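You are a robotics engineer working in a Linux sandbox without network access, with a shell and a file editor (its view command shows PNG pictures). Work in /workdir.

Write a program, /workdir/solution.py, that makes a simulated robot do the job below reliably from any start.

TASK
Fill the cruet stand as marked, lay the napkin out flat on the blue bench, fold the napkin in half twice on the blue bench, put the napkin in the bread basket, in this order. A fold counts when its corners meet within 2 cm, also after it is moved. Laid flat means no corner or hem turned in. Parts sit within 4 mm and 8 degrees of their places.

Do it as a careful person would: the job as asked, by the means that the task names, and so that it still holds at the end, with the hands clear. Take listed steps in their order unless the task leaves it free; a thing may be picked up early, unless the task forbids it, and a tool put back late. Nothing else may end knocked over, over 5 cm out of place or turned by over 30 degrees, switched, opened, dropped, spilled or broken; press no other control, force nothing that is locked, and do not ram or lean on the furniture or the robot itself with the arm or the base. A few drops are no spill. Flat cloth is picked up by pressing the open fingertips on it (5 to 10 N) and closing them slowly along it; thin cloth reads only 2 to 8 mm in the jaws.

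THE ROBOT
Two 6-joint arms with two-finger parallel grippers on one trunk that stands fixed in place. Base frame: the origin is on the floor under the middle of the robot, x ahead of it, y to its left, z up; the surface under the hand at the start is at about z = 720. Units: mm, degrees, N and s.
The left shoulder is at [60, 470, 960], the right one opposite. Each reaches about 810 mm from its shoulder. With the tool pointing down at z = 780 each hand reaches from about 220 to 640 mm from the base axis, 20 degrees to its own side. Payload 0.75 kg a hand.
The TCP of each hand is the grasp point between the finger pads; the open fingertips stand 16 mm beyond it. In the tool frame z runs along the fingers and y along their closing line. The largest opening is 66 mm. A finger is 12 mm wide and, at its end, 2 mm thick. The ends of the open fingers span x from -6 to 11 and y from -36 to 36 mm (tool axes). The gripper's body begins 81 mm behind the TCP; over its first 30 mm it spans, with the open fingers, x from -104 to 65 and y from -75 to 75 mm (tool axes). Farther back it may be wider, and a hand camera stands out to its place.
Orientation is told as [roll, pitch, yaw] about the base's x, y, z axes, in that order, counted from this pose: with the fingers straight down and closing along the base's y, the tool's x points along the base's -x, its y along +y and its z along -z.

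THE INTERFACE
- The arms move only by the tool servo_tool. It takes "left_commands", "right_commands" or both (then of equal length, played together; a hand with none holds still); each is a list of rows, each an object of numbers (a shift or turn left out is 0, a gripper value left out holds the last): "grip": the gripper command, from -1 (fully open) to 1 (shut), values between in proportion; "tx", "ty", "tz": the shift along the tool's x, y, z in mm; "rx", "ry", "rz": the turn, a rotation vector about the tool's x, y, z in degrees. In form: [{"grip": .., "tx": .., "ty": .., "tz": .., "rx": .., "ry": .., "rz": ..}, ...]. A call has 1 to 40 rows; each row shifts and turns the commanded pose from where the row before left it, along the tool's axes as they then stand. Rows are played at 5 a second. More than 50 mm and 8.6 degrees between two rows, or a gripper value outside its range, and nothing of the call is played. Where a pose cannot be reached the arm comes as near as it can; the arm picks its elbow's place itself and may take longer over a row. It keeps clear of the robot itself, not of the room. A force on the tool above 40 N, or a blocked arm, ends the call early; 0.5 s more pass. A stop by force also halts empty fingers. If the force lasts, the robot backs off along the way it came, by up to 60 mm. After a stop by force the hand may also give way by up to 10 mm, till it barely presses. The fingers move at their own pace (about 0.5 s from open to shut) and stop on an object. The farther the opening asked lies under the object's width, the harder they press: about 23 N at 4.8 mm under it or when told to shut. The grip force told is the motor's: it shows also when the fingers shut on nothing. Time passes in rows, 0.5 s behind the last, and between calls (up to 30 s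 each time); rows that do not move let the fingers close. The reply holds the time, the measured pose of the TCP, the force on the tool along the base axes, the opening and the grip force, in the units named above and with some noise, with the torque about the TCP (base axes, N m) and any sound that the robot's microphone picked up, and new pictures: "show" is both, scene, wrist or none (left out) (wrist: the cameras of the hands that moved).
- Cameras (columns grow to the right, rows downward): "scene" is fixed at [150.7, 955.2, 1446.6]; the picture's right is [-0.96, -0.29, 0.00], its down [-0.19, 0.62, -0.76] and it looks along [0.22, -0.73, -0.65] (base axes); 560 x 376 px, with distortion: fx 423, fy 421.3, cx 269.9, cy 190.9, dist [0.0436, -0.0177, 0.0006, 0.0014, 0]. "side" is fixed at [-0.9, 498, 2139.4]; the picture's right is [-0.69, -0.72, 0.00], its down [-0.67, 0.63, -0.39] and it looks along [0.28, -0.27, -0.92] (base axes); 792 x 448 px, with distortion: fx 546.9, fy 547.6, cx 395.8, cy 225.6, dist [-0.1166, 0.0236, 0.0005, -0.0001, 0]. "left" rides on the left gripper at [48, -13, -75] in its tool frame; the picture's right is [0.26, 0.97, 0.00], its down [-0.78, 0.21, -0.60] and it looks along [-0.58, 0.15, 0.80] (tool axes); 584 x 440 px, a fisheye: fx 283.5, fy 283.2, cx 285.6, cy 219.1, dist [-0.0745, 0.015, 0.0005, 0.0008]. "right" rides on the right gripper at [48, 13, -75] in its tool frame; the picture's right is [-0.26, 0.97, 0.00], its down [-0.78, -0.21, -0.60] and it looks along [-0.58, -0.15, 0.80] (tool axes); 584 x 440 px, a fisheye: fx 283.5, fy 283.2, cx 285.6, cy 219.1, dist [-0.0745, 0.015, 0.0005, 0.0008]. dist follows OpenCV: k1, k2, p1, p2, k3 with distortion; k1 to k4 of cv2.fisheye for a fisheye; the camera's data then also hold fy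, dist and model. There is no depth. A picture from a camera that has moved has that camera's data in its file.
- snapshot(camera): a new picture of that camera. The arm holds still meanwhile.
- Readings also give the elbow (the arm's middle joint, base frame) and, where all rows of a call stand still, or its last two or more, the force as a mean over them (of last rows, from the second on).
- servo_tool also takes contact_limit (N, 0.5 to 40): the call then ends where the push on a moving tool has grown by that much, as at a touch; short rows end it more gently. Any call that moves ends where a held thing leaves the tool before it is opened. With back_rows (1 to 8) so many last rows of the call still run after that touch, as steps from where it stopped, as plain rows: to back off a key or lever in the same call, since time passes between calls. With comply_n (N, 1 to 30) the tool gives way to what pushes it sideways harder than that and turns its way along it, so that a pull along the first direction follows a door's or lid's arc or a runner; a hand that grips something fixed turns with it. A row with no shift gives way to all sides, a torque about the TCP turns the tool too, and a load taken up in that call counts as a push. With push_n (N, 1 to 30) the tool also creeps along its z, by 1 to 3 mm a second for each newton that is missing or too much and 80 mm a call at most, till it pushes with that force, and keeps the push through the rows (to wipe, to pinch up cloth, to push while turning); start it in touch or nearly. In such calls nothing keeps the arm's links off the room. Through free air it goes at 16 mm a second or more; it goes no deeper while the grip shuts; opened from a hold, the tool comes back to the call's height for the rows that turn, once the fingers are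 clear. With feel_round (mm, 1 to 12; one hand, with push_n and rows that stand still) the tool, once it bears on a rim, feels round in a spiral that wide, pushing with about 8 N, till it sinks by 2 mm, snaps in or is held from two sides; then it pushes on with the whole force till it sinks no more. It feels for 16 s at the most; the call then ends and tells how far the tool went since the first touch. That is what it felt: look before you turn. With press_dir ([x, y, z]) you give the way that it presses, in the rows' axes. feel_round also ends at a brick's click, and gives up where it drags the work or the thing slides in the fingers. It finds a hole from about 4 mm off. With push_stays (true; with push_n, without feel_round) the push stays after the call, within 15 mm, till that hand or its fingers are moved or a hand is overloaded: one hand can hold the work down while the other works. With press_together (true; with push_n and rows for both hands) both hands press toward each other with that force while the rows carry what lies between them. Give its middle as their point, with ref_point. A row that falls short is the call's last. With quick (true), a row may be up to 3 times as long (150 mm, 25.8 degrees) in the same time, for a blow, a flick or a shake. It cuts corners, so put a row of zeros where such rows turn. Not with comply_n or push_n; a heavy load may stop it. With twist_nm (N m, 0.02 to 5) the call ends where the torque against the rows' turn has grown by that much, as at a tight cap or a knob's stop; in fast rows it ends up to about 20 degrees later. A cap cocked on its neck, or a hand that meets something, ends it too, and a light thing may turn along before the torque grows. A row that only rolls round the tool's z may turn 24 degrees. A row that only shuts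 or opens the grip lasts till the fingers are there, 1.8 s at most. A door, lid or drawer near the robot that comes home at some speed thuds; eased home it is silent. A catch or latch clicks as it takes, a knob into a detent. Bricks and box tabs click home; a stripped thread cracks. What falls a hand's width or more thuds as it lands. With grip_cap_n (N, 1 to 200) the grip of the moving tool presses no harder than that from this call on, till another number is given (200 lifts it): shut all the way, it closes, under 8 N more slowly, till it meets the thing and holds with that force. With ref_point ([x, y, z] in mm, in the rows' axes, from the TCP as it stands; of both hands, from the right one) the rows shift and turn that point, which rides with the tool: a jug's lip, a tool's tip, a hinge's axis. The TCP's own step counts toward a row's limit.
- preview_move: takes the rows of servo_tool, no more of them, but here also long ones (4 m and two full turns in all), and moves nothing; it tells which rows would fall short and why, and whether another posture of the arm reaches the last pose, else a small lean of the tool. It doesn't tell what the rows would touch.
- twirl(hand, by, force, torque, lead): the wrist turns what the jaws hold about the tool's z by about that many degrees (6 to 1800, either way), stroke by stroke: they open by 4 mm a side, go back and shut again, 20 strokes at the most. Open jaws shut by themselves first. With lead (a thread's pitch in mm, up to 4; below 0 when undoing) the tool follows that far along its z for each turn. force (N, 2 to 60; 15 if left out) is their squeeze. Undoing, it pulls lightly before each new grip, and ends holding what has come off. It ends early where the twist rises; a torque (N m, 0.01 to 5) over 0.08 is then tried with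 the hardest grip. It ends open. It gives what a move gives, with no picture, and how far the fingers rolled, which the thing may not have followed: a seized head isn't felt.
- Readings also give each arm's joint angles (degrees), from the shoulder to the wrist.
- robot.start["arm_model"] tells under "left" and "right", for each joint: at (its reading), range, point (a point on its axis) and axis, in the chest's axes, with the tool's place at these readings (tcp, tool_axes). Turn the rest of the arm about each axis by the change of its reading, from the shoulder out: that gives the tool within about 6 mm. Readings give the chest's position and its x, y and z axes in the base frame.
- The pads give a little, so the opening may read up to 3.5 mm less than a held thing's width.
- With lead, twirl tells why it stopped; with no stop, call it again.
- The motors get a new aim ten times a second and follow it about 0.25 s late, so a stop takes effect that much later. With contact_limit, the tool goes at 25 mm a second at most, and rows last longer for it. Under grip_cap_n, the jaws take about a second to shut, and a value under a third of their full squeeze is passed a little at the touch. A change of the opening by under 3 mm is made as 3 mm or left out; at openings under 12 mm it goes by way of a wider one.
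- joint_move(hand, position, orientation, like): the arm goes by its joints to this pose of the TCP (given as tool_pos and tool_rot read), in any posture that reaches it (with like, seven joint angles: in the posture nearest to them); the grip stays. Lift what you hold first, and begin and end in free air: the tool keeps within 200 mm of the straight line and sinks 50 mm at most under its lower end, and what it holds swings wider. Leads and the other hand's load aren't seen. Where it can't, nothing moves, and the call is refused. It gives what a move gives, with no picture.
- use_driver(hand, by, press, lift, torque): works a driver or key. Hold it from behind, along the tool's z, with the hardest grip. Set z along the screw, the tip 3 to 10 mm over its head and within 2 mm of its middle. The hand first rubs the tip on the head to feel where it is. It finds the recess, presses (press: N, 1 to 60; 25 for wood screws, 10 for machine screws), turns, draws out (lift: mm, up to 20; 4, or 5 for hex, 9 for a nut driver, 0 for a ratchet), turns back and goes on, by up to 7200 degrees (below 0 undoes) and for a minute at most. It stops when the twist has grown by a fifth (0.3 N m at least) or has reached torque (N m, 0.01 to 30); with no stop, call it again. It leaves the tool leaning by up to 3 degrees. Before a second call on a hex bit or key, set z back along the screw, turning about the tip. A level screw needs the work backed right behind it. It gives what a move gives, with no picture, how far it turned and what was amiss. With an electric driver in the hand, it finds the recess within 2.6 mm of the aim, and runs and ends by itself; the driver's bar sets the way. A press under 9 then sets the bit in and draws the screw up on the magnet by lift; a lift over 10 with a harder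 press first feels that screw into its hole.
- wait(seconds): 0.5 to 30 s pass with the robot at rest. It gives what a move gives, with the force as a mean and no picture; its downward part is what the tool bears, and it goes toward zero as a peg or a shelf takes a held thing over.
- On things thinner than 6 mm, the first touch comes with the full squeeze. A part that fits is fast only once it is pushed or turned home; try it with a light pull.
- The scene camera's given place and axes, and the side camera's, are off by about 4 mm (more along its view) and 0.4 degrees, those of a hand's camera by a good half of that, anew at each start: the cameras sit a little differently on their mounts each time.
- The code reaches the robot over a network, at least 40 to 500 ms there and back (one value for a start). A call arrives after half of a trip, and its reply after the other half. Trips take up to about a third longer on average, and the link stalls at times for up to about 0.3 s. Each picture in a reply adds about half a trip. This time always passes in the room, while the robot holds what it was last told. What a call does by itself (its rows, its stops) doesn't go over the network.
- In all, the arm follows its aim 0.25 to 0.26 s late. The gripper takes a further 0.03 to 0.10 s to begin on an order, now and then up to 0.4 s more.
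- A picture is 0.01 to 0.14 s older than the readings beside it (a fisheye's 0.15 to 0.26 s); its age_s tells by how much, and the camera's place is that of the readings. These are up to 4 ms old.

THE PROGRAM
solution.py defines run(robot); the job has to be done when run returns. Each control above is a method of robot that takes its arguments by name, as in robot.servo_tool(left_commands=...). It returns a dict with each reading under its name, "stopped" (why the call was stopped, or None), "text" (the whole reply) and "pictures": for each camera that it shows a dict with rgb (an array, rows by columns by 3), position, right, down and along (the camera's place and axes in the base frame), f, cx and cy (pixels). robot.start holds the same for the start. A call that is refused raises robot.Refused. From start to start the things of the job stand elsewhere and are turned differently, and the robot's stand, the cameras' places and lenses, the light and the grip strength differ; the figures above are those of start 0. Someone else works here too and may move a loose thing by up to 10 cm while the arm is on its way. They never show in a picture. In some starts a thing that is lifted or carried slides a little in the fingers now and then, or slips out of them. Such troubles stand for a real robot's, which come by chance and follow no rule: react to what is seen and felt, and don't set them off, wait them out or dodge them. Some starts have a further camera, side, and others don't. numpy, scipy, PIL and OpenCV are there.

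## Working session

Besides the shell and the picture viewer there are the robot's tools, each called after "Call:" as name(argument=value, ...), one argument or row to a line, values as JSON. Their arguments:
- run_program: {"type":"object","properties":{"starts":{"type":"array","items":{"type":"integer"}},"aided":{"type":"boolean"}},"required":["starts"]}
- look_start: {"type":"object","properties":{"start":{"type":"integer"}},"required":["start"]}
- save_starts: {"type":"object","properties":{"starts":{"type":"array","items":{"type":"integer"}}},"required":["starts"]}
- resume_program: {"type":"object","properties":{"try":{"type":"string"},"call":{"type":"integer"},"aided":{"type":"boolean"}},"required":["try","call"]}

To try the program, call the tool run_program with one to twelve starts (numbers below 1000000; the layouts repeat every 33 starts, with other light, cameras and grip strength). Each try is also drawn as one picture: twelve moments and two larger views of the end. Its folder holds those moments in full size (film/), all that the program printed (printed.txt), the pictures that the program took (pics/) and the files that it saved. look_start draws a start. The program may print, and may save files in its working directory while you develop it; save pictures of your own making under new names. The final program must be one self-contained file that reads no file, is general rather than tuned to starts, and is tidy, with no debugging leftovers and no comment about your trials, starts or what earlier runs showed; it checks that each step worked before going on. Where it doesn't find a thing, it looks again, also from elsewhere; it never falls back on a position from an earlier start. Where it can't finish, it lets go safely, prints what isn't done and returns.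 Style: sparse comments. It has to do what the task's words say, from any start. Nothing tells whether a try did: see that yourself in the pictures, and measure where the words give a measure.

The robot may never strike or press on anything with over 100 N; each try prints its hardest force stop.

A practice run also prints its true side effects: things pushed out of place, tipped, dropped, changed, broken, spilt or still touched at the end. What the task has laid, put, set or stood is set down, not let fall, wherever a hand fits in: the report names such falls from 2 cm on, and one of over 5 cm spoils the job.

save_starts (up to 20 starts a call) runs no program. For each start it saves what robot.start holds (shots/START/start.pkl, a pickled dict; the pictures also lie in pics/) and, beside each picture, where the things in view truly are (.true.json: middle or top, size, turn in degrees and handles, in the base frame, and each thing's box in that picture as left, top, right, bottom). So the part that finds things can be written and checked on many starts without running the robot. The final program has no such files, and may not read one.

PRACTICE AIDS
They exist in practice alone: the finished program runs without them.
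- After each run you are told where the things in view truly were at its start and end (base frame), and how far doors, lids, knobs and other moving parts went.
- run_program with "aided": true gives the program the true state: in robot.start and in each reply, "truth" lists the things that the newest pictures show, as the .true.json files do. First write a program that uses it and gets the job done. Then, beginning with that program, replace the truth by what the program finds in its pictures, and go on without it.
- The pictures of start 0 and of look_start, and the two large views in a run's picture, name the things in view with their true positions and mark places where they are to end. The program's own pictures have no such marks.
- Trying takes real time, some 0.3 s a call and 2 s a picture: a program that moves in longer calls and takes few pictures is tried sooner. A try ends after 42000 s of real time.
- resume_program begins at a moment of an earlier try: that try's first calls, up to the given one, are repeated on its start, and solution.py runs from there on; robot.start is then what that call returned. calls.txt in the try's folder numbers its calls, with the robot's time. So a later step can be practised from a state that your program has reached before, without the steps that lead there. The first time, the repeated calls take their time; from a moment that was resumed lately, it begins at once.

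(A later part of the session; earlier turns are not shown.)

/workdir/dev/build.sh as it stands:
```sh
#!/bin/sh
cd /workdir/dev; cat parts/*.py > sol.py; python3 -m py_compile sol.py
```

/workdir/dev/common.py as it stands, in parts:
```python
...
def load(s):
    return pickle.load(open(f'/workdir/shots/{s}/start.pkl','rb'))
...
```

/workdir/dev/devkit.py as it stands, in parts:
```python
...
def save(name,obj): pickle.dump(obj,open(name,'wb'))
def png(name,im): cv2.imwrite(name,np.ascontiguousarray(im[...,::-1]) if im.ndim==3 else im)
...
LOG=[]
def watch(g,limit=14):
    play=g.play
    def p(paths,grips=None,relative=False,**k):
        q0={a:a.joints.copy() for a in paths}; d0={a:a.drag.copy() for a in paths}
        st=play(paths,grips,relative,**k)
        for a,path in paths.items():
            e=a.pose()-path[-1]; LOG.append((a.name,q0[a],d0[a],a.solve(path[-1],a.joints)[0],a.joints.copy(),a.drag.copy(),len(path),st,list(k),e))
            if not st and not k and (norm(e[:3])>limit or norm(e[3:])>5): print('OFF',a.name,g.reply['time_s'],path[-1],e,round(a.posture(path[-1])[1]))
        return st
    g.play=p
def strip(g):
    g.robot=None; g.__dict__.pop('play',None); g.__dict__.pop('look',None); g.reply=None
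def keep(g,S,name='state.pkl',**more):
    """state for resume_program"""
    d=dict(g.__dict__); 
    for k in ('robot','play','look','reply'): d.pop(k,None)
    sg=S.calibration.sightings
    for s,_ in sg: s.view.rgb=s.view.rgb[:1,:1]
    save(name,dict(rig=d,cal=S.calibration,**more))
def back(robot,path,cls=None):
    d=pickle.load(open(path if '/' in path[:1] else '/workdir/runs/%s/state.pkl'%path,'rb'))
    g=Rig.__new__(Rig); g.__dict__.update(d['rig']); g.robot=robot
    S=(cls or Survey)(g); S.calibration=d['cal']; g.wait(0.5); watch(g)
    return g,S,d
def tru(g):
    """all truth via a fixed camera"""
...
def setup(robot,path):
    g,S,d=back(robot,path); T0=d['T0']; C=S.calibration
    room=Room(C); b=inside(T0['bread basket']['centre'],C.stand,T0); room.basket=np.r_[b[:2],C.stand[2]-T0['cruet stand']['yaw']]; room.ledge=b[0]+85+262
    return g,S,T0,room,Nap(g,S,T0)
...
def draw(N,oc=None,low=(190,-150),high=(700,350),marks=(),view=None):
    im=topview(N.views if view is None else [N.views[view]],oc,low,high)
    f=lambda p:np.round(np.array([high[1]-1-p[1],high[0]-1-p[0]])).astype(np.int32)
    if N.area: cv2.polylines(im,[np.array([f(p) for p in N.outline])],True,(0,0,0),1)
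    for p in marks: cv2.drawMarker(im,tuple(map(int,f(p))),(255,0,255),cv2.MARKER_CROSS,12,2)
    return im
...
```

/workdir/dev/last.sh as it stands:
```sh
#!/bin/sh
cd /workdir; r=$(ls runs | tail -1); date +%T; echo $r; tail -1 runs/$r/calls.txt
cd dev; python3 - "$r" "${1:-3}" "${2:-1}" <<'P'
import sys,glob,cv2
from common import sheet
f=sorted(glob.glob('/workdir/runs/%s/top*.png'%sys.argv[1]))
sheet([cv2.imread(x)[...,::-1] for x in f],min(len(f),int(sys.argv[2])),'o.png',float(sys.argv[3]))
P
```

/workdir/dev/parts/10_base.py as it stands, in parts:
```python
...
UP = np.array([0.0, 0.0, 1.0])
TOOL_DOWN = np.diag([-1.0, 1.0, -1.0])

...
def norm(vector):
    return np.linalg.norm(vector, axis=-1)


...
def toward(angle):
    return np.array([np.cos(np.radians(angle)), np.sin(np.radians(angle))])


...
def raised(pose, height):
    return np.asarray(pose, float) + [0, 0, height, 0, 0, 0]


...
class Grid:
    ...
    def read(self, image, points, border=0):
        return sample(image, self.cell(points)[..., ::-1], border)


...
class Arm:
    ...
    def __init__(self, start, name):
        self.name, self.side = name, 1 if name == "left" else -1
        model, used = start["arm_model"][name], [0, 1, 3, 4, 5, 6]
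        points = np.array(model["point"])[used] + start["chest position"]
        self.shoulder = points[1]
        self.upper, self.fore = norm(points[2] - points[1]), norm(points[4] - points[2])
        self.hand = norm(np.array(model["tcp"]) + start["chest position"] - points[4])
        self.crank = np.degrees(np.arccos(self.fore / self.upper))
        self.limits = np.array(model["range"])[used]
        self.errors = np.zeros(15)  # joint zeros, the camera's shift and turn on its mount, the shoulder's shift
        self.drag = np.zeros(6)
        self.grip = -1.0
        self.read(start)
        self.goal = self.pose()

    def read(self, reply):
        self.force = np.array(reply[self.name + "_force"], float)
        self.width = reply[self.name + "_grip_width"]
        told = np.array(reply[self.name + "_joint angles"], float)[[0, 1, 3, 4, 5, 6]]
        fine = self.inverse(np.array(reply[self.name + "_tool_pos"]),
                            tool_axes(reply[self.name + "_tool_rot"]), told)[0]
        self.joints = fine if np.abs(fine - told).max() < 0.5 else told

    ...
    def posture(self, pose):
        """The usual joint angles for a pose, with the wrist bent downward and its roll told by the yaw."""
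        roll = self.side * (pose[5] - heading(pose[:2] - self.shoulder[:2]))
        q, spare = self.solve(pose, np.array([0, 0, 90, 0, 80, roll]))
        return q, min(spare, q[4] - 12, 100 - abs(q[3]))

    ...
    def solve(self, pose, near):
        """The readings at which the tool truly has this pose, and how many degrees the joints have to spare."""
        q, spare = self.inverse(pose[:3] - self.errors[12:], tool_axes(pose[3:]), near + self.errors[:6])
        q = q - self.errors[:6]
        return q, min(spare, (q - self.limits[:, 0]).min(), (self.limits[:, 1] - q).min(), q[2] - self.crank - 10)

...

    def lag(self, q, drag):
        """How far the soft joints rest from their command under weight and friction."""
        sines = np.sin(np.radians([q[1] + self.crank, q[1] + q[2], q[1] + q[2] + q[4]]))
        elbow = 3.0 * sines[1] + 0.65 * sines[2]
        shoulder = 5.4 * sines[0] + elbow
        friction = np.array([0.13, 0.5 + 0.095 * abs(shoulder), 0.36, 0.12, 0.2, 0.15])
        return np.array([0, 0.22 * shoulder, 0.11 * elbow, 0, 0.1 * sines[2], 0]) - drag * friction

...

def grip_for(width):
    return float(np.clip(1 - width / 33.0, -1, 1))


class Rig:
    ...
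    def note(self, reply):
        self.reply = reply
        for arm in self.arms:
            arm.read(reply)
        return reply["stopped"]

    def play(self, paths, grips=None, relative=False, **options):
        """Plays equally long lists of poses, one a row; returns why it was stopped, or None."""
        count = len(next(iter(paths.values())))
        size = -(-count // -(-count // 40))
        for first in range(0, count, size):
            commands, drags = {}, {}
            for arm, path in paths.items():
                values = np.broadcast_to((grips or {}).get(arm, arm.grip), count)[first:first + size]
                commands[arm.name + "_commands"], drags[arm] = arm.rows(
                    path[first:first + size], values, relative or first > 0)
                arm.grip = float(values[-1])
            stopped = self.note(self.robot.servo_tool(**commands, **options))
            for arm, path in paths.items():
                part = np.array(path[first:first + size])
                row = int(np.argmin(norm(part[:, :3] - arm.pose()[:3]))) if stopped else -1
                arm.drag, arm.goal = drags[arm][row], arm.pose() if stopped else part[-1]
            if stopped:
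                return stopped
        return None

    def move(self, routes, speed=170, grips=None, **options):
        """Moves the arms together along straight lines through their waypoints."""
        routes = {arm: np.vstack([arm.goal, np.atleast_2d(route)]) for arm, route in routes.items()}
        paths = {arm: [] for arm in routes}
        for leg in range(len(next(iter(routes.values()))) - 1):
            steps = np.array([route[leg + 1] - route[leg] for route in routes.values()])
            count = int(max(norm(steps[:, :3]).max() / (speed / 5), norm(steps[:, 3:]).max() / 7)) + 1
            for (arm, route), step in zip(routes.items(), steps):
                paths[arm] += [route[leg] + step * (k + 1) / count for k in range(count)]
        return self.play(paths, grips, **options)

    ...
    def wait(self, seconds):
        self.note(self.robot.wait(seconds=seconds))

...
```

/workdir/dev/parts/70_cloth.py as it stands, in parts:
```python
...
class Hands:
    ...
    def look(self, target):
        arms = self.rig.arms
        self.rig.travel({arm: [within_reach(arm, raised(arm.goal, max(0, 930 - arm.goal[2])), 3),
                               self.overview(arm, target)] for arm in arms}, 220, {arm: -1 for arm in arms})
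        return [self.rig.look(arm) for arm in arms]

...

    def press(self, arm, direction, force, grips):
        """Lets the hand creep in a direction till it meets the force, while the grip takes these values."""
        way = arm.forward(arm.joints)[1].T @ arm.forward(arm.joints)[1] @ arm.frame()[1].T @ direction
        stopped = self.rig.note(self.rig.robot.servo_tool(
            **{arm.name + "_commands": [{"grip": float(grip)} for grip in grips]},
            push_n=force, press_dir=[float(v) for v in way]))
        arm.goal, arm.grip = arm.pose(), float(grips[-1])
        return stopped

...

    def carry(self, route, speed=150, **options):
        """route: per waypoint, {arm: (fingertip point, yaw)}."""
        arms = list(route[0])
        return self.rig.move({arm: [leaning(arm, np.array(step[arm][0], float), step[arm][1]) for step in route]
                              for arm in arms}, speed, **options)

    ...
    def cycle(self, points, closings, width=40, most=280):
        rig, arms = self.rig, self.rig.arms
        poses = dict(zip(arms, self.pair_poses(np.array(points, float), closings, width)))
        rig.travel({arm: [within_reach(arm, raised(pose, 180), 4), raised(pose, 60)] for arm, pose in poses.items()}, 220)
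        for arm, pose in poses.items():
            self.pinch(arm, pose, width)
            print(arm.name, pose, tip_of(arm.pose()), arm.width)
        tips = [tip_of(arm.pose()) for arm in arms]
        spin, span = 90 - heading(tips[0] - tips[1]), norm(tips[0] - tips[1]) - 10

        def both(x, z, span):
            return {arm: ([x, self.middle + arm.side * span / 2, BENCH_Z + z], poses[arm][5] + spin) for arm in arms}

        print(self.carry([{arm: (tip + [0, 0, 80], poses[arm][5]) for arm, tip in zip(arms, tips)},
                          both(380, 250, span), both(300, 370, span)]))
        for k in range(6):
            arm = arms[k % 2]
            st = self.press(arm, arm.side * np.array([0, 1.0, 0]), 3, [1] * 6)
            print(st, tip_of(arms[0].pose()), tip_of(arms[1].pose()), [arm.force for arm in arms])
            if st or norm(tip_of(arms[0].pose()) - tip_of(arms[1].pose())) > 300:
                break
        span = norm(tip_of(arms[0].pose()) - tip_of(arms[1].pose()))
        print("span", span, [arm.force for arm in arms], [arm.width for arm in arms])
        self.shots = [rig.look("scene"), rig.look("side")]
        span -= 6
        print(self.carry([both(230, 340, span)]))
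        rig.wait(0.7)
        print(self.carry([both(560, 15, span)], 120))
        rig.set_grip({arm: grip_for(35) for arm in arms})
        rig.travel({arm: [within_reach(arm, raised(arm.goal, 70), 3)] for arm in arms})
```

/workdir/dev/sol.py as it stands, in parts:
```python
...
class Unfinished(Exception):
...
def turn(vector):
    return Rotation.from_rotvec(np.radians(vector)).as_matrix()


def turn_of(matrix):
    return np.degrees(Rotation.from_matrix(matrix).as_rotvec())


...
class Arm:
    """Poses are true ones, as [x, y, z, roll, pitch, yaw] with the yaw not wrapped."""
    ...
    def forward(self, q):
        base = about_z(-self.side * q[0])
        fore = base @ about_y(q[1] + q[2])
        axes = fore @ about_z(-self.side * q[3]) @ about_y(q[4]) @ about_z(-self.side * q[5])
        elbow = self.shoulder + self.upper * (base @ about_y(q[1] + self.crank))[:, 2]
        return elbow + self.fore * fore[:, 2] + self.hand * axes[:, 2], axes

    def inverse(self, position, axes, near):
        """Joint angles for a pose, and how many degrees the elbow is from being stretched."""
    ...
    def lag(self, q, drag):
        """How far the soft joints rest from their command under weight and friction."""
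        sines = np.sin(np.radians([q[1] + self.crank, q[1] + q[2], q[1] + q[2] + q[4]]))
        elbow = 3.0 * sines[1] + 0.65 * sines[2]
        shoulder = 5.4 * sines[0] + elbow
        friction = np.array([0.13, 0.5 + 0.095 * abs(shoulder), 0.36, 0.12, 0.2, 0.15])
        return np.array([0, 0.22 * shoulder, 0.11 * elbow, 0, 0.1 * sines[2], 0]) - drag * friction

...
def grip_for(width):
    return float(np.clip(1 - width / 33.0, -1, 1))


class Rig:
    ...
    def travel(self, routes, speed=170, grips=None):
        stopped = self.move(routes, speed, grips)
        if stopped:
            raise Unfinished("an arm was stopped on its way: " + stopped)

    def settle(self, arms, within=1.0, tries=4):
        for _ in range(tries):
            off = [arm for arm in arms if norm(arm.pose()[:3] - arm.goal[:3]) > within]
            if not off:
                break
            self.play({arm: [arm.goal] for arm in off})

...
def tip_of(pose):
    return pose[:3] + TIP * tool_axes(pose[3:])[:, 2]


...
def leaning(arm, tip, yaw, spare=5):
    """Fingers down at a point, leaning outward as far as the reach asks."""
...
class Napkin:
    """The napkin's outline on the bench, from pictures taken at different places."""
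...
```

```bash
cd /workdir/dev && cat > c6.py <<'E'
from devkit import *
from common import load
from scipy.optimize import least_squares
def jac(A,q):
    p,R=A.forward(q); J=np.zeros((6,6))
    for j in range(6):
        p1,R1=A.forward(q+0.01*np.eye(6)[j]); J[:3,j]=(p1-p)/1000/np.radians(.01); J[3:,j]=np.radians(turn_of(R1@R.T))/np.radians(.01)
    return J
np.set_printoptions(precision=2)
data={}
for s in (3,12,7):
    D=pickle.load(open(f'../runs/019_start{s}/log.pkl','rb'))
    for nm in ('left','right'):
        A=Arm(load(s),nm); E=[d for d in D if d[0]==nm]; p0,R0=A.forward(A.joints)
        qc0=np.array([e[1] for e in E]); q=np.array([e[2] for e in E]); F=np.array([np.r_[e[3],e[4]] for e in E]); J=np.array([jac(A,x) for x in q])
        sn=np.sin(np.radians(np.c_[q[:,1]+A.crank,q[:,1]+q[:,2],q[:,1]+q[:,2]+q[:,4]]))
        tau=np.einsum('nij,ni->nj',J[:,:3],F[:,:3]); tt=np.einsum('nij,ni->nj',J[:,3:],F[:,3:])
        PC=[A.forward(x) for x in qc0]
        def fit(x,show=False):
            G=turn(x[3:]); qc=np.array([A.inverse(G@(p-p0)+p0+x[:3],G@R,n)[0] for (p,R),n in zip(PC,qc0)])
            res=[]
            for j in range(6):
                X=np.c_[tau[:,j],tt[:,j]]
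                if j==1: X=np.c_[X,sn]
                if j==2: X=np.c_[X,sn[:,1:]]
                if j==4: X=np.c_[X,sn[:,2:]]
                y=q[:,j]-qc[:,j]; c=np.linalg.lstsq(X,y,rcond=None)[0]; res.append(y-X@c)
                if show: print('   ',j,c,'sd %.2f/%.2f'%(np.std(y-X@c),np.std(y)))
            if show: data[s,nm]=(qc,q,F,J,sn,np.array([e[5] for e in E]))
            return np.concatenate(res)
        r=least_squares(fit,np.zeros(6)); print(s,nm,r.x); fit(r.x,True)
save('fric.pkl',data)
qc,q,F,J,sn,n=data[3,'right']
for i in range(1,30): print(n[i],(qc[i]-qc[i-1])[:3],(q[i]-q[i-1])[:3],(q-qc)[i],F[i])
E
python3 c6.py
```

```text
3 left [ 0.38 -0.57  3.19 -0.08 -0.59  0.19]
    0 [0.26 1.94] sd 0.21/0.23
    1 [ 0.4   1.59 -0.8   1.05 -3.85] sd 0.72/0.81
    2 [0.17 0.16 0.25 0.43] sd 0.39/0.46
    3 [0.17 1.26] sd 0.17/0.17
    4 [0.04 1.61 1.21] sd 0.26/0.33
    5 [0.   1.24] sd 0.20/0.20
3 right [-1.12  1.51 14.91  1.46 -0.5   0.05]
    0 [ 0.24 -0.75] sd 0.17/0.18
    1 [ 0.02 -0.46 -1.67  1.73 -0.58] sd 0.68/0.72
    2 [0.23 0.54 0.02 2.49] sd 0.27/0.45
    3 [0.01 2.65] sd 0.16/0.18
    4 [ 0.03  1.51 -1.12] sd 0.20/0.25
    5 [0.   3.36] sd 0.23/0.24
12 left [ 0.94 -0.41  3.92 -0.47 -0.62  0.08]
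    0 [ 0.31 -0.75] sd 0.17/0.18
    1 [ 0.3   1.55 -0.38  1.06 -3.85] sd 0.78/0.81
    2 [ 0.08 -0.14  0.39  3.96] sd 0.41/0.45
    3 [0.18 1.89] sd 0.14/0.16
    4 [ 0.1   1.49 -0.03] sd 0.29/0.34
    5 [0.  5.1] sd 0.24/0.28
12 right [ 1.75  0.06 11.91  1.34 -0.58 -0.04]
    0 [ 0.35 -0.53] sd 0.18/0.19
    1 [-0.02 -0.18 -1.54  1.08 -0.54] sd 0.71/0.74
    2 [ 0.21 -0.03  0.5   2.47] sd 0.27/0.45
    3 [0.15 2.84] sd 0.16/0.20
    4 [-0.02  1.36 -1.01] sd 0.25/0.31
    5 [0.   2.41] sd 0.21/0.22
7 left [ 1.67 -1.34  5.38 -0.65 -0.73  0.16]
    0 [ 0.29 -1.23] sd 0.14/0.16
    1 [ 0.15  1.46 -0.64  1.04 -2.1 ] sd 0.81/0.83
    2 [0.25 0.33 0.48 0.64] sd 0.32/0.48
    3 [0.04 1.82] sd 0.15/0.16
    4 [-0.03  1.46  1.13] sd 0.25/0.30
    5 [0.   3.23] sd 0.17/0.19
7 right [ 0.41 -0.18  8.43  1.03 -0.57 -0.08]
    0 [0.13 1.01] sd 0.15/0.16
    1 [ 0.06 -0.13 -1.22  1.1  -0.71] sd 0.67/0.69
    2 [0.22 0.72 0.42 2.04] sd 0.19/0.37
    3 [0.03 3.01] sd 0.15/0.20
    4 [ 0.04  0.86 -0.25] sd 0.17/0.20
    5 [0.   2.49] sd 0.24/0.25
8 [ -6.27  10.04 -19.63] [ -6.49   8.67 -19.22] [ 0.14  0.18  0.61 -0.1  -0.1  -0.22] [-5.7   0.2  -3.2   0.08 -0.12  0.01]
1 [-0.12 -0.03 -0.22] [-0.36  0.14 -0.24] [-0.1   0.34  0.59  0.05  0.17 -0.14] [-5.7  -0.7  -3.3  -0.02 -0.02 -0.03]
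1 [ 0.03 -0.27 -0.41] [-0.07 -0.02 -0.38] [-0.21  0.59  0.62 -0.16  0.11  0.04] [-5.   -0.8  -2.9  -0.02  0.1  -0.01]
1 [-0.16 -1.31  0.42] [-0.09 -0.02 -0.06] [-0.13  1.88  0.14 -0.01  0.01 -0.05] [-0.1   0.1  -1.9   0.   -0.12 -0.03]
1 [ 1.14  1.7  -1.85] [ 1.08  0.3  -1.51] [-0.19  0.48  0.48 -0.28  0.09  0.09] [-5.4  -0.1  -1.5  -0.06  0.14  0.01]
1 [0.1  0.13 0.2 ] [ 0.07  0.04 -0.03] [-0.22  0.39  0.24 -0.06 -0.14 -0.07] [-1.1  -0.9   0.9  -0.08  0.12  0.01]
1 [ 0.05 -0.29  0.1 ] [ 0.01 -0.05  0.07] [-0.27  0.63  0.21 -0.11 -0.38 -0.32] [ 0.   -0.6   0.2  -0.01 -0.15  0.  ]
18 [-19.95  28.82 -36.35] [-19.58  28.43 -35.69] [ 0.11  0.24  0.88  0.01 -0.27 -0.36] [-7.7   1.1  -2.3   0.   -0.01  0.04]
1 [-0.15 -0.05 -0.23] [-0.08  0.15 -0.46] [ 0.18  0.43  0.65 -0.06 -0.11 -0.17] [-2.1   1.1  -0.6   0.05  0.11  0.04]
1 [ 0.05 -0.36  0.59] [-0.1   0.03 -0.06] [0.03 0.82 0.   0.24 0.21 0.25] [-7.9   2.5  -3.   -0.04 -0.12 -0.05]
1 [ 0.5  -0.14  0.25] [ 0.45  0.01 -0.03] [-0.02  0.97 -0.28 -0.11  0.01  0.31] [-4.5   1.1  -2.2  -0.05 -0.1  -0.02]
1 [-1.06  0.5   2.82] [-1.    0.06  2.74] [ 0.05  0.53 -0.36 -0.1  -0.24 -0.11] [ 1.7   0.4   2.2  -0.04 -0.09  0.  ]
1 [-0.18 -0.22  0.  ] [-0.01 -0.01  0.18] [ 0.21  0.74 -0.18 -0.26 -0.08 -0.09] [-1.2  -0.2   0.3  -0.03  0.02  0.  ]
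1 [-0.22  0.14 -0.18] [-0.31  0.05 -0.03] [ 0.13  0.64 -0.02 -0.12  0.02 -0.39] [-3.6   1.   -1.    0.    0.06  0.03]
18 [ 14.58 -13.22  25.7 ] [ 14.34 -11.46  25.46] [-0.11  2.4  -0.26  0.07  0.18  0.44] [ 8.4  -0.4   1.3   0.03  0.1  -0.01]
1 [-0.08  0.   -0.29] [ 0.03 -0.08  0.12] [-0.    2.32  0.14 -0.02 -0.2   0.41] [ 4.8  -0.3  -1.2   0.02 -0.04  0.  ]
1 [ 0.6  -0.3   0.41] [ 0.54 -0.01 -0.03] [-0.07  2.61 -0.3  -0.13 -0.03  0.2 ] [ 2.2  -1.   -2.3   0.06 -0.13 -0.01]
1 [-1.15 -0.81  0.19] [-0.94 -1.07  0.47] [ 0.14  2.35 -0.02  0.16 -0.59 -0.03] [ 8.   -0.2   0.1   0.03 -0.13 -0.03]
1 [-2.47  2.83  0.26] [-2.57  0.69 -0.  ] [ 0.05  0.21 -0.28 -0.27 -0.17 -0.22] [ 1.3  -1.2   2.5  -0.06 -0.06 -0.01]
1 [-0.21  0.01 -0.21] [-0.1   0.31  0.18] [ 0.15  0.51  0.11 -0.3   0.02  0.09] [-5.4   0.8  -1.   -0.04 -0.12 -0.01]
1 [0.28 0.17 0.1 ] [-0.02  0.14  0.02] [-0.15  0.48  0.02 -0.11 -0.1  -0.  ] [-4.    0.2  -0.1  -0.07 -0.12 -0.01]
20 [  0.7  -17.61  25.08] [  0.79 -15.74  24.13] [-0.07  2.36 -0.92 -0.06  0.58 -0.17] [ 6.   -0.4   0.4   0.01  0.08 -0.02]
1 [-0.21 -0.06 -0.29] [-0.07 -0.21  0.2 ] [ 0.08  2.21 -0.44  0.21  0.41  0.  ] [ 4.7  -0.5  -1.    0.03  0.01 -0.03]
1 [-0.47  0.57  0.31] [-0.34 -0.03  0.19] [ 0.2   1.61 -0.55  0.13  0.27 -0.02] [ 4.5   0.    1.1   0.01  0.15 -0.01]
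1 [-1.2  -1.13 -0.1 ] [-1.29 -0.75  0.17] [ 0.1   1.99 -0.28  0.24 -0.07 -0.19] [ 5.6  -0.5  -0.5   0.05 -0.14 -0.05]
1 [-2.18 -2.81 -2.61] [-2.22 -2.88 -1.8 ] [ 0.06  1.92  0.53 -0.17 -0.2  -0.2 ] [-0.4   0.6  -3.1  -0.04 -0.13  0.  ]
1 [ 0.03 -0.   -0.05] [-0.06  0.05 -0.36] [-0.04  1.97  0.22  0.1   0.1  -0.18] [-0.2   0.5  -3.3  -0.02 -0.1  -0.04]
1 [-0.05  0.27  0.09] [-0.04 -0.03 -0.03] [-0.03  1.66  0.09  0.14  0.38  0.02] [ 1.5   0.5  -1.1  -0.02  0.06  0.01]
14 [ -6.41   7.84 -13.51] [ -6.32   6.53 -13.39] [ 0.06  0.36  0.22  0.11  0.01 -0.25] [-5.5   1.1  -2.5  -0.03 -0.12 -0.02]
```

```bash
cd /workdir/dev && cat > c7.py <<'E'
from devkit import *
from common import load
from scipy.optimize import least_squares
np.set_printoptions(precision=2)
for s in (3,12,7):
    D=pickle.load(open(f'../runs/019_start{s}/log.pkl','rb'))
    for nm in ('left','right'):
        A=Arm(load(s),nm); E=[d for d in D if d[0]==nm]; p0,R0=A.forward(A.joints)
        qc0=np.array([e[1] for e in E]); q=np.array([e[2] for e in E])
        sn=np.sin(np.radians(np.c_[q[:,1]+A.crank,q[:,1]+q[:,2],q[:,1]+q[:,2]+q[:,4]]))
        el=3*sn[:,1]+.65*sn[:,2]; sh=5.4*sn[:,0]+el
        PC=[A.forward(x) for x in qc0]
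        def fit(x,show=False):
            G=turn(x[3:6]); qc=np.array([A.inverse(G@(p-p0)+p0+x[:3],G@R,n)[0] for (p,R),n in zip(PC,qc0)])
            sag=np.zeros_like(q); sag[:,1]=x[6]*sh; sag[:,2]=x[7]*el
            f=np.tile(x[8:14],(len(q),1)); f[:,1]+=x[14]*abs(sh); f[:,2]+=x[15]*abs(el)
            pred=np.clip(q[:-1],(qc+sag-f)[1:],(qc+sag+f)[1:]); r=q[1:]-pred
            if show: print('   sd',r.std(0),'max',abs(r).max(0),'shmean',sh.mean().round(1),'f2 mean',f[:,1].mean().round(2),f[:,2].mean().round(2))
            return r.ravel()
        r=least_squares(fit,np.r_[np.zeros(6),.22,.11,.13,.5,.36,.12,.2,.15,.095,0]); print(s,nm,r.x); fit(r.x,True)
        q0=A.joints; c0=A.inverse(p0+r.x[:3],turn(r.x[3:6])@R0,q0)[0]; print('   start delta',q0-c0,A.lag(q0,np.zeros(6)))
E
python3 c7.py
```

```text
3 left [ 0.58 -0.51  3.52 -0.09 -0.67  0.16  0.19  0.14  0.22  0.57  4.38  0.12  0.27  0.16  0.12 -1.36]
   sd [0.13 0.16 0.28 0.14 0.23 0.14] max [0.37 0.62 0.98 0.3  0.68 0.42] shmean 5.4 f2 mean 1.25 0.44
   start delta [-0.07  0.52  0.15 -0.01  0.   -0.23] [ 0.    0.71  0.31  0.   -0.    0.  ]
3 right [-1.58  1.3  15.28  1.47 -0.37  0.03  0.25 -0.02  0.17  0.14 -0.02  0.15  0.24  0.21  0.17  0.2 ]
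   sd [0.11 0.13 0.2  0.12 0.17 0.16] max [0.27 0.38 0.71 0.31 0.42 0.42] shmean 5.5 f2 mean 1.08 0.56
   start delta [-0.11  1.45  0.26 -0.27 -0.22 -0.09] [ 0.    1.64  0.33  0.   -0.    0.  ]
12 left [ 0.37 -0.22  4.14 -0.48 -0.59  0.02  0.22  0.06  0.2   0.78 -1.47  0.12  0.32  0.27  0.06  0.65]
   sd [0.07 0.15 0.28 0.11 0.23 0.13] max [0.18 0.48 1.04 0.26 0.61 0.36] shmean 5.5 f2 mean 1.12 0.42
   start delta [ 0.06  0.43  0.34 -0.08 -0.01  0.04] [ 0.    0.72  0.33  0.   -0.    0.  ]
12 right [ 0.87 -0.38 12.23  1.31 -0.62  0.01  0.17  0.17  0.19  0.43  1.2   0.19  0.31  0.18  0.12 -0.24]
   sd [0.09 0.12 0.2  0.1  0.2  0.14] max [0.26 0.49 0.62 0.29 0.48 0.36] shmean 5.5 f2 mean 1.07 0.51
   start delta [ 0.16  1.21  0.13 -0.19  0.1   0.14] [ 0.    1.64  0.32  0.   -0.    0.  ]
7 left [ 0.81 -1.09  5.54 -0.66 -0.7   0.1   0.19  0.12  0.16  0.59 -0.51  0.14  0.26  0.13  0.1   0.36]
   sd [0.09 0.14 0.25 0.11 0.21 0.14] max [0.24 0.37 0.87 0.33 0.53 0.48] shmean 5.4 f2 mean 1.12 0.52
   start delta [ 0.01  0.67  0.24 -0.15  0.05 -0.04] [ 0.    0.97  0.31  0.   -0.    0.  ]
7 right [-0.07 -0.65  9.28  1.01 -0.69 -0.06  0.2   0.18  0.17  0.45  2.24  0.18  0.19  0.22  0.1  -0.62]
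   sd [0.07 0.1  0.12 0.12 0.12 0.13] max [0.16 0.28 0.31 0.28 0.29 0.37] shmean 5.5 f2 mean 1.0 0.45
   start delta [ 0.08  0.9   0.42 -0.07 -0.1   0.01] [ 0.    1.26  0.33  0.   -0.    0.  ]
```

```bash
cd /workdir && python3 - <<'E'
p='dev/parts/10_base.py'; s=open(p).read()
s=s.replace('''        self.drag = np.zeros(6)
        self.grip = -1.0
        self.read(start)
''','''        self.grip = -1.0
        self.read(start)
        self.command = self.joints - self.lag(self.joints)[0]
''')
a=s.index('    def lag(self'); b=s.index('def grip_for')
s=s[:a]+'''    def lag(self, q):
        """How far the soft joints sag from their command, and how far friction lets them trail it."""
        sines = np.sin(np.radians([q[1] + self.crank, q[1] + q[2], q[1] + q[2] + q[4]]))
        elbow = 3.0 * sines[1] + 0.65 * sines[2]
        shoulder = 5.4 * sines[0] + elbow
        return (np.array([0, 0.2 * shoulder, 0.12 * elbow, 0, 0, 0]),
                np.array([0.18, 0.5 + 0.11 * abs(shoulder), 0.45, 0.15, 0.25, 0.18]))

    def drag(self):
        """Where each joint stands in its friction band: 1 when it is being drawn upward, -1 downward."""
        sag, friction = self.lag(self.joints)
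        return (self.command + sag - self.joints) / friction

    def assume(self, drag):
        sag, friction = self.lag(self.joints)
        self.command = self.joints - sag + drag * friction

    def rows(self, poses, grips):
        """Servo rows that lead through the poses; with each, its joint command and how the joints then move."""
        q, drag = self.joints, np.clip(self.drag(), -1, 1)
        position, axes = self.forward(self.command)
        rows, states, run = [], [], np.zeros(6)
        for pose, grip in zip(poses, grips):
            step = self.solve(pose, q)[0] - q
            q, drag = q + step, np.clip(drag + step / 0.06, -1, 1)
            run = np.where(run * step > 0, run, 0) + step
            sag, friction = self.lag(q)
            aim, aim_axes = self.forward(q - sag + drag * friction)
            shift, twist = axes.T @ (aim - position), turn_of(axes.T @ aim_axes)
            shift, twist = shift * min(1, 49.5 / (norm(shift) + 1e-9)), twist * min(1, 8.5 / (norm(twist) + 1e-9))
            position, axes = position + axes @ shift, axes @ turn(twist)
            rows.append(dict(zip(("tx", "ty", "tz", "rx", "ry", "rz", "grip"), map(float, [*shift, *twist, grip]))))
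            states.append((self.inverse(position, axes, q)[0], run))
        return rows, states


'''+s[b:]
a=s.index('    def play(self'); b=s.index('    def move(self')
s=s[:a]+'''    def play(self, paths, grips=None, pressing=False, **options):
        """Plays equally long lists of poses, one a row; returns why it was stopped, or None."""
        count = len(next(iter(paths.values())))
        size = -(-count // -(-count // 40))
        for first in range(0, count, size):
            commands, states = {}, {}
            for arm, path in paths.items():
                values = np.broadcast_to((grips or {}).get(arm, arm.grip), count)[first:first + size]
                commands[arm.name + "_commands"], states[arm] = arm.rows(path[first:first + size], values)
                arm.grip = float(values[-1])
            stopped = self.note(self.robot.servo_tool(**commands, **options))
            for arm, path in paths.items():
                (arm.command, run), arm.goal = states[arm][-1], np.array(path[first:first + size][-1])
                if stopped:
                    arm.command, arm.goal = arm.joints - arm.lag(arm.joints)[0], arm.pose()
                elif not pressing:
                    known = np.where(np.abs(run) > 1, np.sign(run), 0)
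                    arm.assume(np.clip(arm.drag(), np.where(known > 0, 0.8, -1.2), np.where(known < 0, -0.8, 1.2)))
            if stopped:
                return stopped
        return None

'''+s[b:]
open(p,'w').write(s)
p='dev/devkit.py'; s=open(p).read()
a=s.index('def watch'); b=s.index('def strip')
s=s[:a]+'''def watch(g,limit=8):
    play=g.play
    def p(paths,grips=None,pressing=False,**k):
        st=play(paths,grips,pressing,**k)
        for a,path in paths.items():
            e=a.pose()-path[-1]; LOG.append((a.name,len(path),st,pressing or bool(k),e))
            if not st and not k and not pressing and (norm(e[:3])>limit or norm(e[3:])>5): print('OFF',a.name,g.reply['time_s'],path[-1],e,round(a.posture(path[-1])[1]))
        return st
    g.play=p
'''+s[b:]
s=s.replace("g.wait(0.5); watch(g)","g.wait(0.5); watch(g)\n    for a in g.arms:\n        if not hasattr(a,'command'): a.assume(a.__dict__.pop('drag'))")
open(p,'w').write(s)
E
dev/build.sh; cat > solution.py <<'E'
import sys; sys.path.insert(0,'/workdir/dev')
from devkit import *
def run(robot):
    g=Rig(robot); rng=np.random.default_rng(1); E=[]
    for k in range(10):
        T={}
        for a in g.arms:
            r=rng.uniform(280,520); az=rng.uniform(-25,25)+a.side*-10
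            T[a]=[leaning(a,np.r_[a.shoulder[:2]+r*toward(az),rng.uniform(900,1000)],az+rng.uniform(-40,40),15)]
        g.move(T); e=[[norm(a.pose()[:3]-a.goal[:3]) for a in g.arms]]
        g.move({a:[raised(a.goal,rng.choice([-20,20]))] for a in g.arms}); e.append([norm(a.pose()[:3]-a.goal[:3]) for a in g.arms])
        for i in range(4):
            g.play({a:[a.goal] for a in g.arms}); e.append([norm(a.pose()[:3]-a.goal[:3]) for a in g.arms])
        E+=list(np.array(e).T)
    print(np.median(E,0),np.percentile(E,90,0),np.max(E,0))
E
```

```text
(no output)
```

Call:
run_program(
  starts=[3],
)

```text
start 3: the program ran to its end; ended at 79 s after 60 calls; force stops 0; side effects: none; picture: runs/020_start3/film.png
truly, at the start (base frame, mm): cruet stand middle [340.0, 410.0, 798.0], turned -90.0 degrees; oil flask middle [554.0, 319.0, 783.0], turned 97.0 degrees; vinegar flask middle [636.0, 497.0, 783.0], turned 106.0 degrees; salt shaker middle [333.0, 539.0, 752.0], turned 123.0 degrees; pepper shaker middle [520.0, 398.0, 752.0], turned -166.0 degrees; toothpick pot middle [446.0, 280.0, 753.0], turned 131.0 degrees; napkin middle [428.0, 91.0, 740.0], its own corners [[367.0, 78.0, 724.0], [413.0, -14.0, 723.0], [553.0, 151.0, 721.0], [368.0, 203.0, 721.0]], 24% lying open; blue bench top [490.0, 110.0, 720.0], turned -90.0 degrees; bread basket top [405.0, -210.0, 726.0], turned -90.0 degrees; bread basket middle [405.0, -210.0, 735.0], turned -90.0 degrees
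truly, at the end (base frame, mm): cruet stand middle [340.0, 410.0, 798.0], turned -90.0 degrees; oil flask middle [554.0, 319.0, 783.0], turned 97.0 degrees; vinegar flask middle [636.0, 497.0, 783.0], turned 106.0 degrees; salt shaker middle [333.0, 539.0, 752.0], turned 123.0 degrees; pepper shaker middle [520.0, 398.0, 752.0], turned -166.0 degrees; toothpick pot middle [446.0, 280.0, 753.0], turned 131.0 degrees; napkin middle [428.0, 91.0, 740.0], its own corners [[367.0, 78.0, 724.0], [413.0, -14.0, 723.0], [553.0, 151.0, 721.0], [368.0, 203.0, 721.0]], 24% lying open; blue bench top [490.0, 110.0, 720.0], turned -90.0 degrees; bread basket top [405.0, -210.0, 726.0], turned -90.0 degrees; bread basket middle [405.0, -210.0, 735.0], turned -90.0 degrees
[2.4 2.2 1.6 1.3 1.1 1. ] [4.3 3.2 3.4 2.3 1.8 1.4] [4.6 4.9 5.5 2.6 1.9 2. ]
```

```bash
cd /workdir
python3 - <<'E'
p='dev/parts/70_cloth.py'; s=open(p).read()
a=s.index('    def press(self'); b=s.index('    def carry')
s=s[:a]+'''    def touch_down(self, poses):
        """Lowers the fingertips till they bear on what is under them."""
        rig, goals = self.rig, {arm: raised(pose, -5) for arm, pose in poses.items()}
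        for _ in range(5):
            rig.move({arm: [goal] for arm, goal in goals.items()}, 40, pressing=True)
            short = {arm: arm.pose()[2] - goal[2] for arm, goal in goals.items()}
            print("short", list(short.values()), [arm.force for arm in goals])
            goals = {arm: raised(goal, short[arm] - 7) for arm, goal in goals.items()}
            if min(short.values()) > 4:
                break
        return goals

    def pinch(self, poses, width):
        rig = self.rig
        rig.travel({arm: [raised(pose, 12)] for arm, pose in poses.items()}, 90, {arm: grip_for(width) for arm in poses})
        rig.settle(list(poses), 2.5, 2)
        goals = self.touch_down(poses)
        self.log += [rig.look(arm) for arm in poses]
        rig.play({arm: [goal] * 10 for arm, goal in goals.items()},
                 {arm: np.r_[np.linspace(arm.grip, 1, 9), 1] for arm in poses}, pressing=True)
        self.log += [rig.look(arm) for arm in poses]
        for arm in poses:
            print(arm.name, poses[arm], tip_of(arm.pose()) - tip_of(poses[arm]), arm.width, arm.force)
            arm.goal = arm.pose()

'''+s[b:]
s=s.replace('''        for arm, pose in poses.items():
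            self.pinch(arm, pose, width)
            print(arm.name, pose, tip_of(arm.pose()), arm.width)
''','''        self.pinch(poses, width)
        if min(arm.width for arm in arms) < 0.5:
            raise Unfinished("miss")
''')
a=s.index('        for k in range(6):'); b=s.index('        span = norm(tip_of(arms[0].pose()) - tip_of(arms[1].pose()))\n        print("span"')
s=s[:a]+'''        for want in np.arange(span + 12, 330, 12):
            st = self.carry([both(300, 370, want)], 60, pressing=True)
            got = norm(tip_of(arms[0].pose()) - tip_of(arms[1].pose()))
            print(round(want), round(want - got, 1), end="; ")
            if st or want - got > 12:
                print(st)
                break
'''+s[b:]
open(p,'w').write(s)
E
dev/build.sh; cat > solution.py <<'E'
import sys; sys.path.insert(0,'/workdir/dev')
from devkit import *
def run(robot):
    g,S,T0,room,nap=setup(robot,'017_start0'); L,R=g.arms; H=Hands(g,S,room); H.middle=85
    try:
        H.cycle([(308,220),(285,64)],[0,0],36)
        V=H.look(np.array([400,90.])); oc=nap('free'); png('top.png',draw(Napkin(V,room),oc,view=1)); png('top1.png',H.shots[0].rgb); png('top2.png',H.shots[1].rgb[:,150:650])
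        save('log.pkl',dict(views=V,oc=oc)); keep(g,S,T0=T0)
    except Unfinished as e: print(e)
    for k,v in enumerate(H.log): png('top3%d.png'%k,v.rgb)
E
```

```text
(no output)
```

Call:
resume_program(
  try="017_start0",
  call=107,
  aided=true,
)

```text
start 0: the program ran to its end; ended at 202 s after 39 calls; force stops 0; side effects: none; picture: runs/021_start0/film.png
truly, at the start (base frame, mm): cruet stand middle [320.0, 361.0, 798.0], turned -67.0 degrees; oil flask middle [430.0, 620.0, 783.0], turned -153.0 degrees; vinegar flask middle [584.0, 507.0, 783.0], turned 114.0 degrees; salt shaker middle [603.0, 321.0, 752.0], turned -137.0 degrees; pepper shaker middle [499.0, 333.0, 752.0], turned 139.0 degrees; toothpick pot middle [489.0, 464.0, 753.0], turned 77.0 degrees; napkin middle [479.0, 103.0, 743.0], its own corners [[418.0, 142.0, 724.0], [473.0, 30.0, 730.0], [584.0, 75.0, 725.0], [467.0, 248.0, 722.0]], 25% lying open; blue bench top [440.0, 110.0, 720.0], turned -90.0 degrees; bread basket top [355.0, -210.0, 726.0], turned -90.0 degrees; bread basket middle [355.0, -210.0, 735.0], turned -90.0 degrees
truly, at the end (base frame, mm): cruet stand middle [320.0, 361.0, 798.0], turned -67.0 degrees; oil flask middle [430.0, 620.0, 783.0], turned -153.0 degrees; vinegar flask middle [584.0, 507.0, 783.0], turned 114.0 degrees; salt shaker middle [603.0, 321.0, 752.0], turned -137.0 degrees; pepper shaker middle [499.0, 333.0, 752.0], turned 139.0 degrees; toothpick pot middle [489.0, 464.0, 753.0], turned 77.0 degrees; napkin middle [458.0, 82.0, 726.0], its own corners [[542.0, 240.0, 733.0], [560.0, -60.0, 739.0], [268.0, -45.0, 721.0], [394.0, 201.0, 721.0]], 67% lying open; blue bench top [440.0, 110.0, 720.0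], turned -90.0 degrees; bread basket top [355.0, -210.0, 726.0], turned -90.0 degrees; bread basket middle [355.0, -210.0, 735.0], turned -90.0 degrees
OFF right 157.8 [285.  64. 801.   0.   0. -90.] [-0.1 -2.2 10.9 -0.  -0.1  0. ] 11
short [np.float64(8.718412870387397), np.float64(6.89214788096308)] [array([-6.4,  6.4, 24.3]), array([ -4.8, -10. ,   6. ])]
left [308. 220. 741.   0.   0.  90.] [ 3.7 -6.1  3.8] 2.3 [-3.8  1.8 19.9]
right [285.  64. 741.   0.   0. -90.] [2.8 6.6 2.1] 2.1 [-0.8 -2.8  0.8]
None
147 0.4; 159 1.3; 171 0.7; 183 0.5; 195 0.3; 207 0.7; 219 -1.2; 231 0.7; 243 -0.1; 255 0.4; 267 2.1; 279 0.8; 291 1.7; 303 4.2; 315 8.3; 327 14.8; None
span 312.5217016051486 [array([  5.2, -15.5,   3.9]), array([ 5.4, 19.3,  5.2])] [2.1, 2.1]
None
None
free [[545, 235, 733], [557, -65, 739], [265, -44, 721], [396, 199, 721]] 0.67 755.0
```

```bash
/workdir/dev/last.sh 4 0.65
```

```text
16:12:23
021_start0
146 201.8 s snapshot
```

View /workdir/dev/o.png

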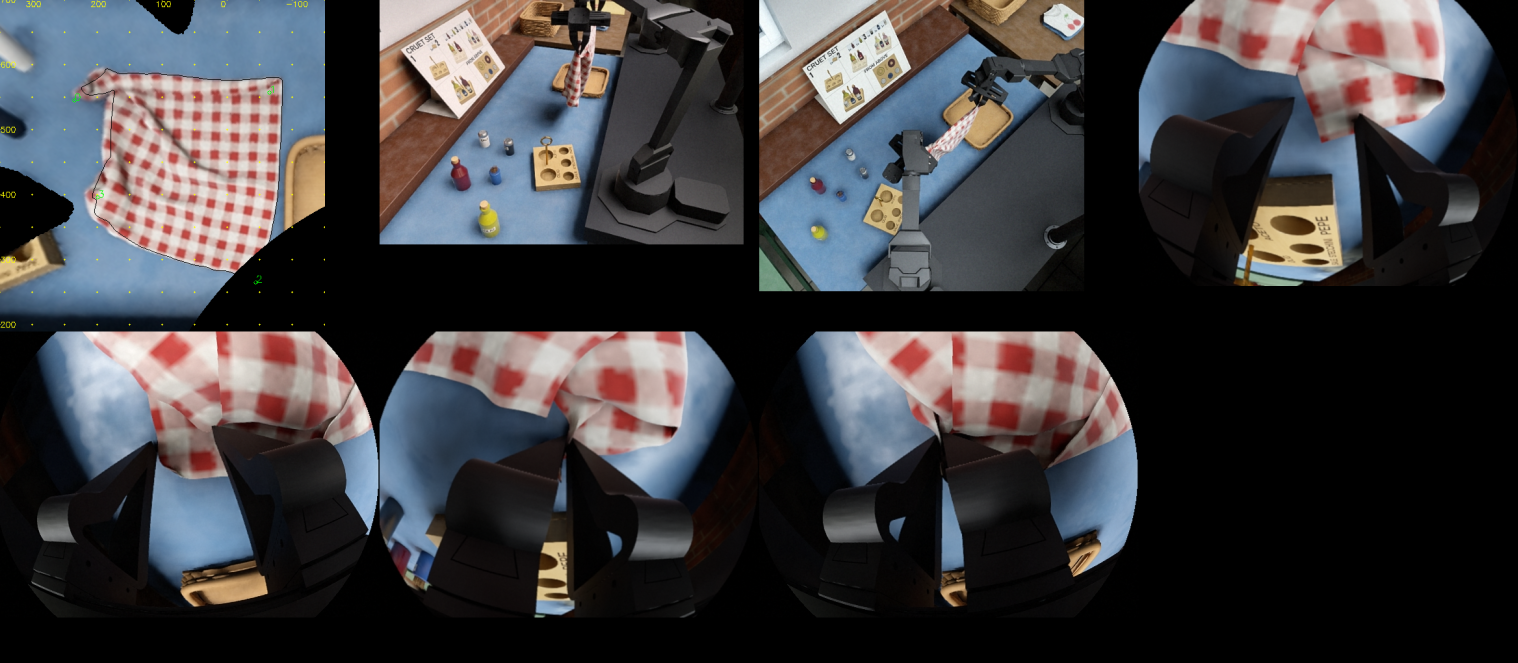

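```bash
cd /workdir
python3 - <<'E'
p='dev/parts/10_base.py'; s=open(p).read()
s=s.replace('''    def drag(self):''','''    def give(self, force):
        """How far a force on the fingers bends the arm."""
        here = self.forward(self.joints)[0]
        slopes = np.array([self.forward(self.joints + step)[0] - here for step in np.eye(6)])
        return slopes.T @ (SOFTNESS * (slopes @ force) * 0.0573)

    def drag(self):''')
s=s.replace('''TOOL_DOWN = np''','''SOFTNESS = np.array([0.33, 0.2, 0.15, 0.4, 0.4, 0.4])  # degrees a newton metre
TOOL_DOWN = np''',1)
open(p,'w').write(s)
p='dev/parts/70_cloth.py'; s=open(p).read()
a=s.index('    def touch_down'); b=s.index('    def pinch(self')
s=s[:a]+'''    def touch_down(self, poses, force=7):
        """Lowers the fingertips till they bear on what is under them."""
        pushes = {arm: np.r_[arm.give(-force * UP), 0, 0, 0] for arm in poses}
        levels = {arm: pose[2] for arm, pose in poses.items()}
        for _ in range(6):
            goals = {arm: raised(pose, levels[arm] - pose[2]) + pushes[arm] for arm, pose in poses.items()}
            self.rig.move({arm: [goal] for arm, goal in goals.items()}, 40, pressing=True)
            sunk = {arm: levels[arm] - arm.pose()[2] for arm in poses}
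            print("sunk", np.array(list(sunk.values())), np.array([p[2] for p in pushes.values()]), [arm.force for arm in goals])
            levels = {arm: arm.pose()[2] for arm in poses}
            if all(sunk[arm] < -0.3 * pushes[arm][2] for arm in poses):
                break
        return {arm: raised(pose, levels[arm] - pose[2]) + pushes[arm] for arm, pose in poses.items()}

'''+s[b:]
s=s.replace("want - got > 12","want - got > 5").replace("np.arange(span + 12, 330, 12)","np.arange(span + 10, 310, 10)").replace("span -= 6","span -= 4")
open(p,'w').write(s)
E
dev/build.sh; sed -i "s/017_start0/021_start0/; s/(308,220),(285,64)/(398,195),(282,-32)/; s/\[0,0\],36/[25,25],36/" solution.py
```

```text
(no output)
```

Call:
resume_program(
  try="021_start0",
  call=146,
  aided=true,
)

```text
start 0: the program ran to its end; ended at 243 s after 27 calls; force stops 0; side effects: none; picture: runs/022_start0/film.png
truly, at the start (base frame, mm): cruet stand middle [320.0, 361.0, 798.0], turned -67.0 degrees; oil flask middle [430.0, 620.0, 783.0], turned -153.0 degrees; vinegar flask middle [584.0, 507.0, 783.0], turned 114.0 degrees; salt shaker middle [603.0, 321.0, 752.0], turned -137.0 degrees; pepper shaker middle [499.0, 333.0, 752.0], turned 139.0 degrees; toothpick pot middle [489.0, 464.0, 753.0], turned 77.0 degrees; napkin middle [479.0, 103.0, 743.0], its own corners [[418.0, 142.0, 724.0], [473.0, 30.0, 730.0], [584.0, 75.0, 725.0], [467.0, 248.0, 722.0]], 25% lying open; blue bench top [440.0, 110.0, 720.0], turned -90.0 degrees; bread basket top [355.0, -210.0, 726.0], turned -90.0 degrees; bread basket middle [355.0, -210.0, 735.0], turned -90.0 degrees
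truly, at the end (base frame, mm): cruet stand middle [320.0, 361.0, 798.0], turned -67.0 degrees; oil flask middle [430.0, 620.0, 783.0], turned -153.0 degrees; vinegar flask middle [584.0, 507.0, 783.0], turned 114.0 degrees; salt shaker middle [603.0, 321.0, 752.0], turned -137.0 degrees; pepper shaker middle [499.0, 333.0, 752.0], turned 139.0 degrees; toothpick pot middle [489.0, 464.0, 753.0], turned 77.0 degrees; napkin middle [435.0, 217.0, 729.0], its own corners [[367.0, 276.0, 722.0], [301.0, 149.0, 721.0], [323.0, 219.0, 737.0], [560.0, 256.0, 730.0]], 34% lying open; blue bench top [440.0, 110.0, 720.0], turned -90.0 degrees; bread basket top [355.0, -210.0, 726.0], turned -90.0 degrees; bread basket middle [355.0, -210.0, 735.0], turned -90.0 degrees
sunk [-2.6 -1.1] [-5.3 -7.2] [array([-0.5,  2.3, 19.2]), array([-0.3,  0.7, 18.2])]
left [398. 195. 741.   0.   0. -65.] [-0.7 -3.7  3.1] 2.3 [ 1.2 -0.9 14.2]
right [282. -32. 741.   0.   0. 115.] [-0.7  0.2  1.3] 0.8 [-1.4 -1.1 15.8]
stopped in row 3 (right hand): the held thing left the tool; the commanded pose is now the measured one
251 -0.2; 261 1.8; 271 1.5; 281 1.5; 291 1.3; 301 1.9; span 299.57530359357037 [array([ 4.9, -4.6,  1.8]), array([2.2, 3.5, 0.4])] [2.1, 0.0]
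None
OFF right 236.4 [556.2 -65.9 750.2 -17.5   4.1 141.9] [-4.6 -5.3 -5.2  1.1 -0.  -0. ] 6
None
free [[371, 275, 722], [302, 150, 721], [326, 219, 737], [564, 251, 730]] 0.34 759.0
```

```bash
/workdir/dev/last.sh 4 0.65
```

```text
16:18:45
022_start0
173 242.9 s snapshot
```

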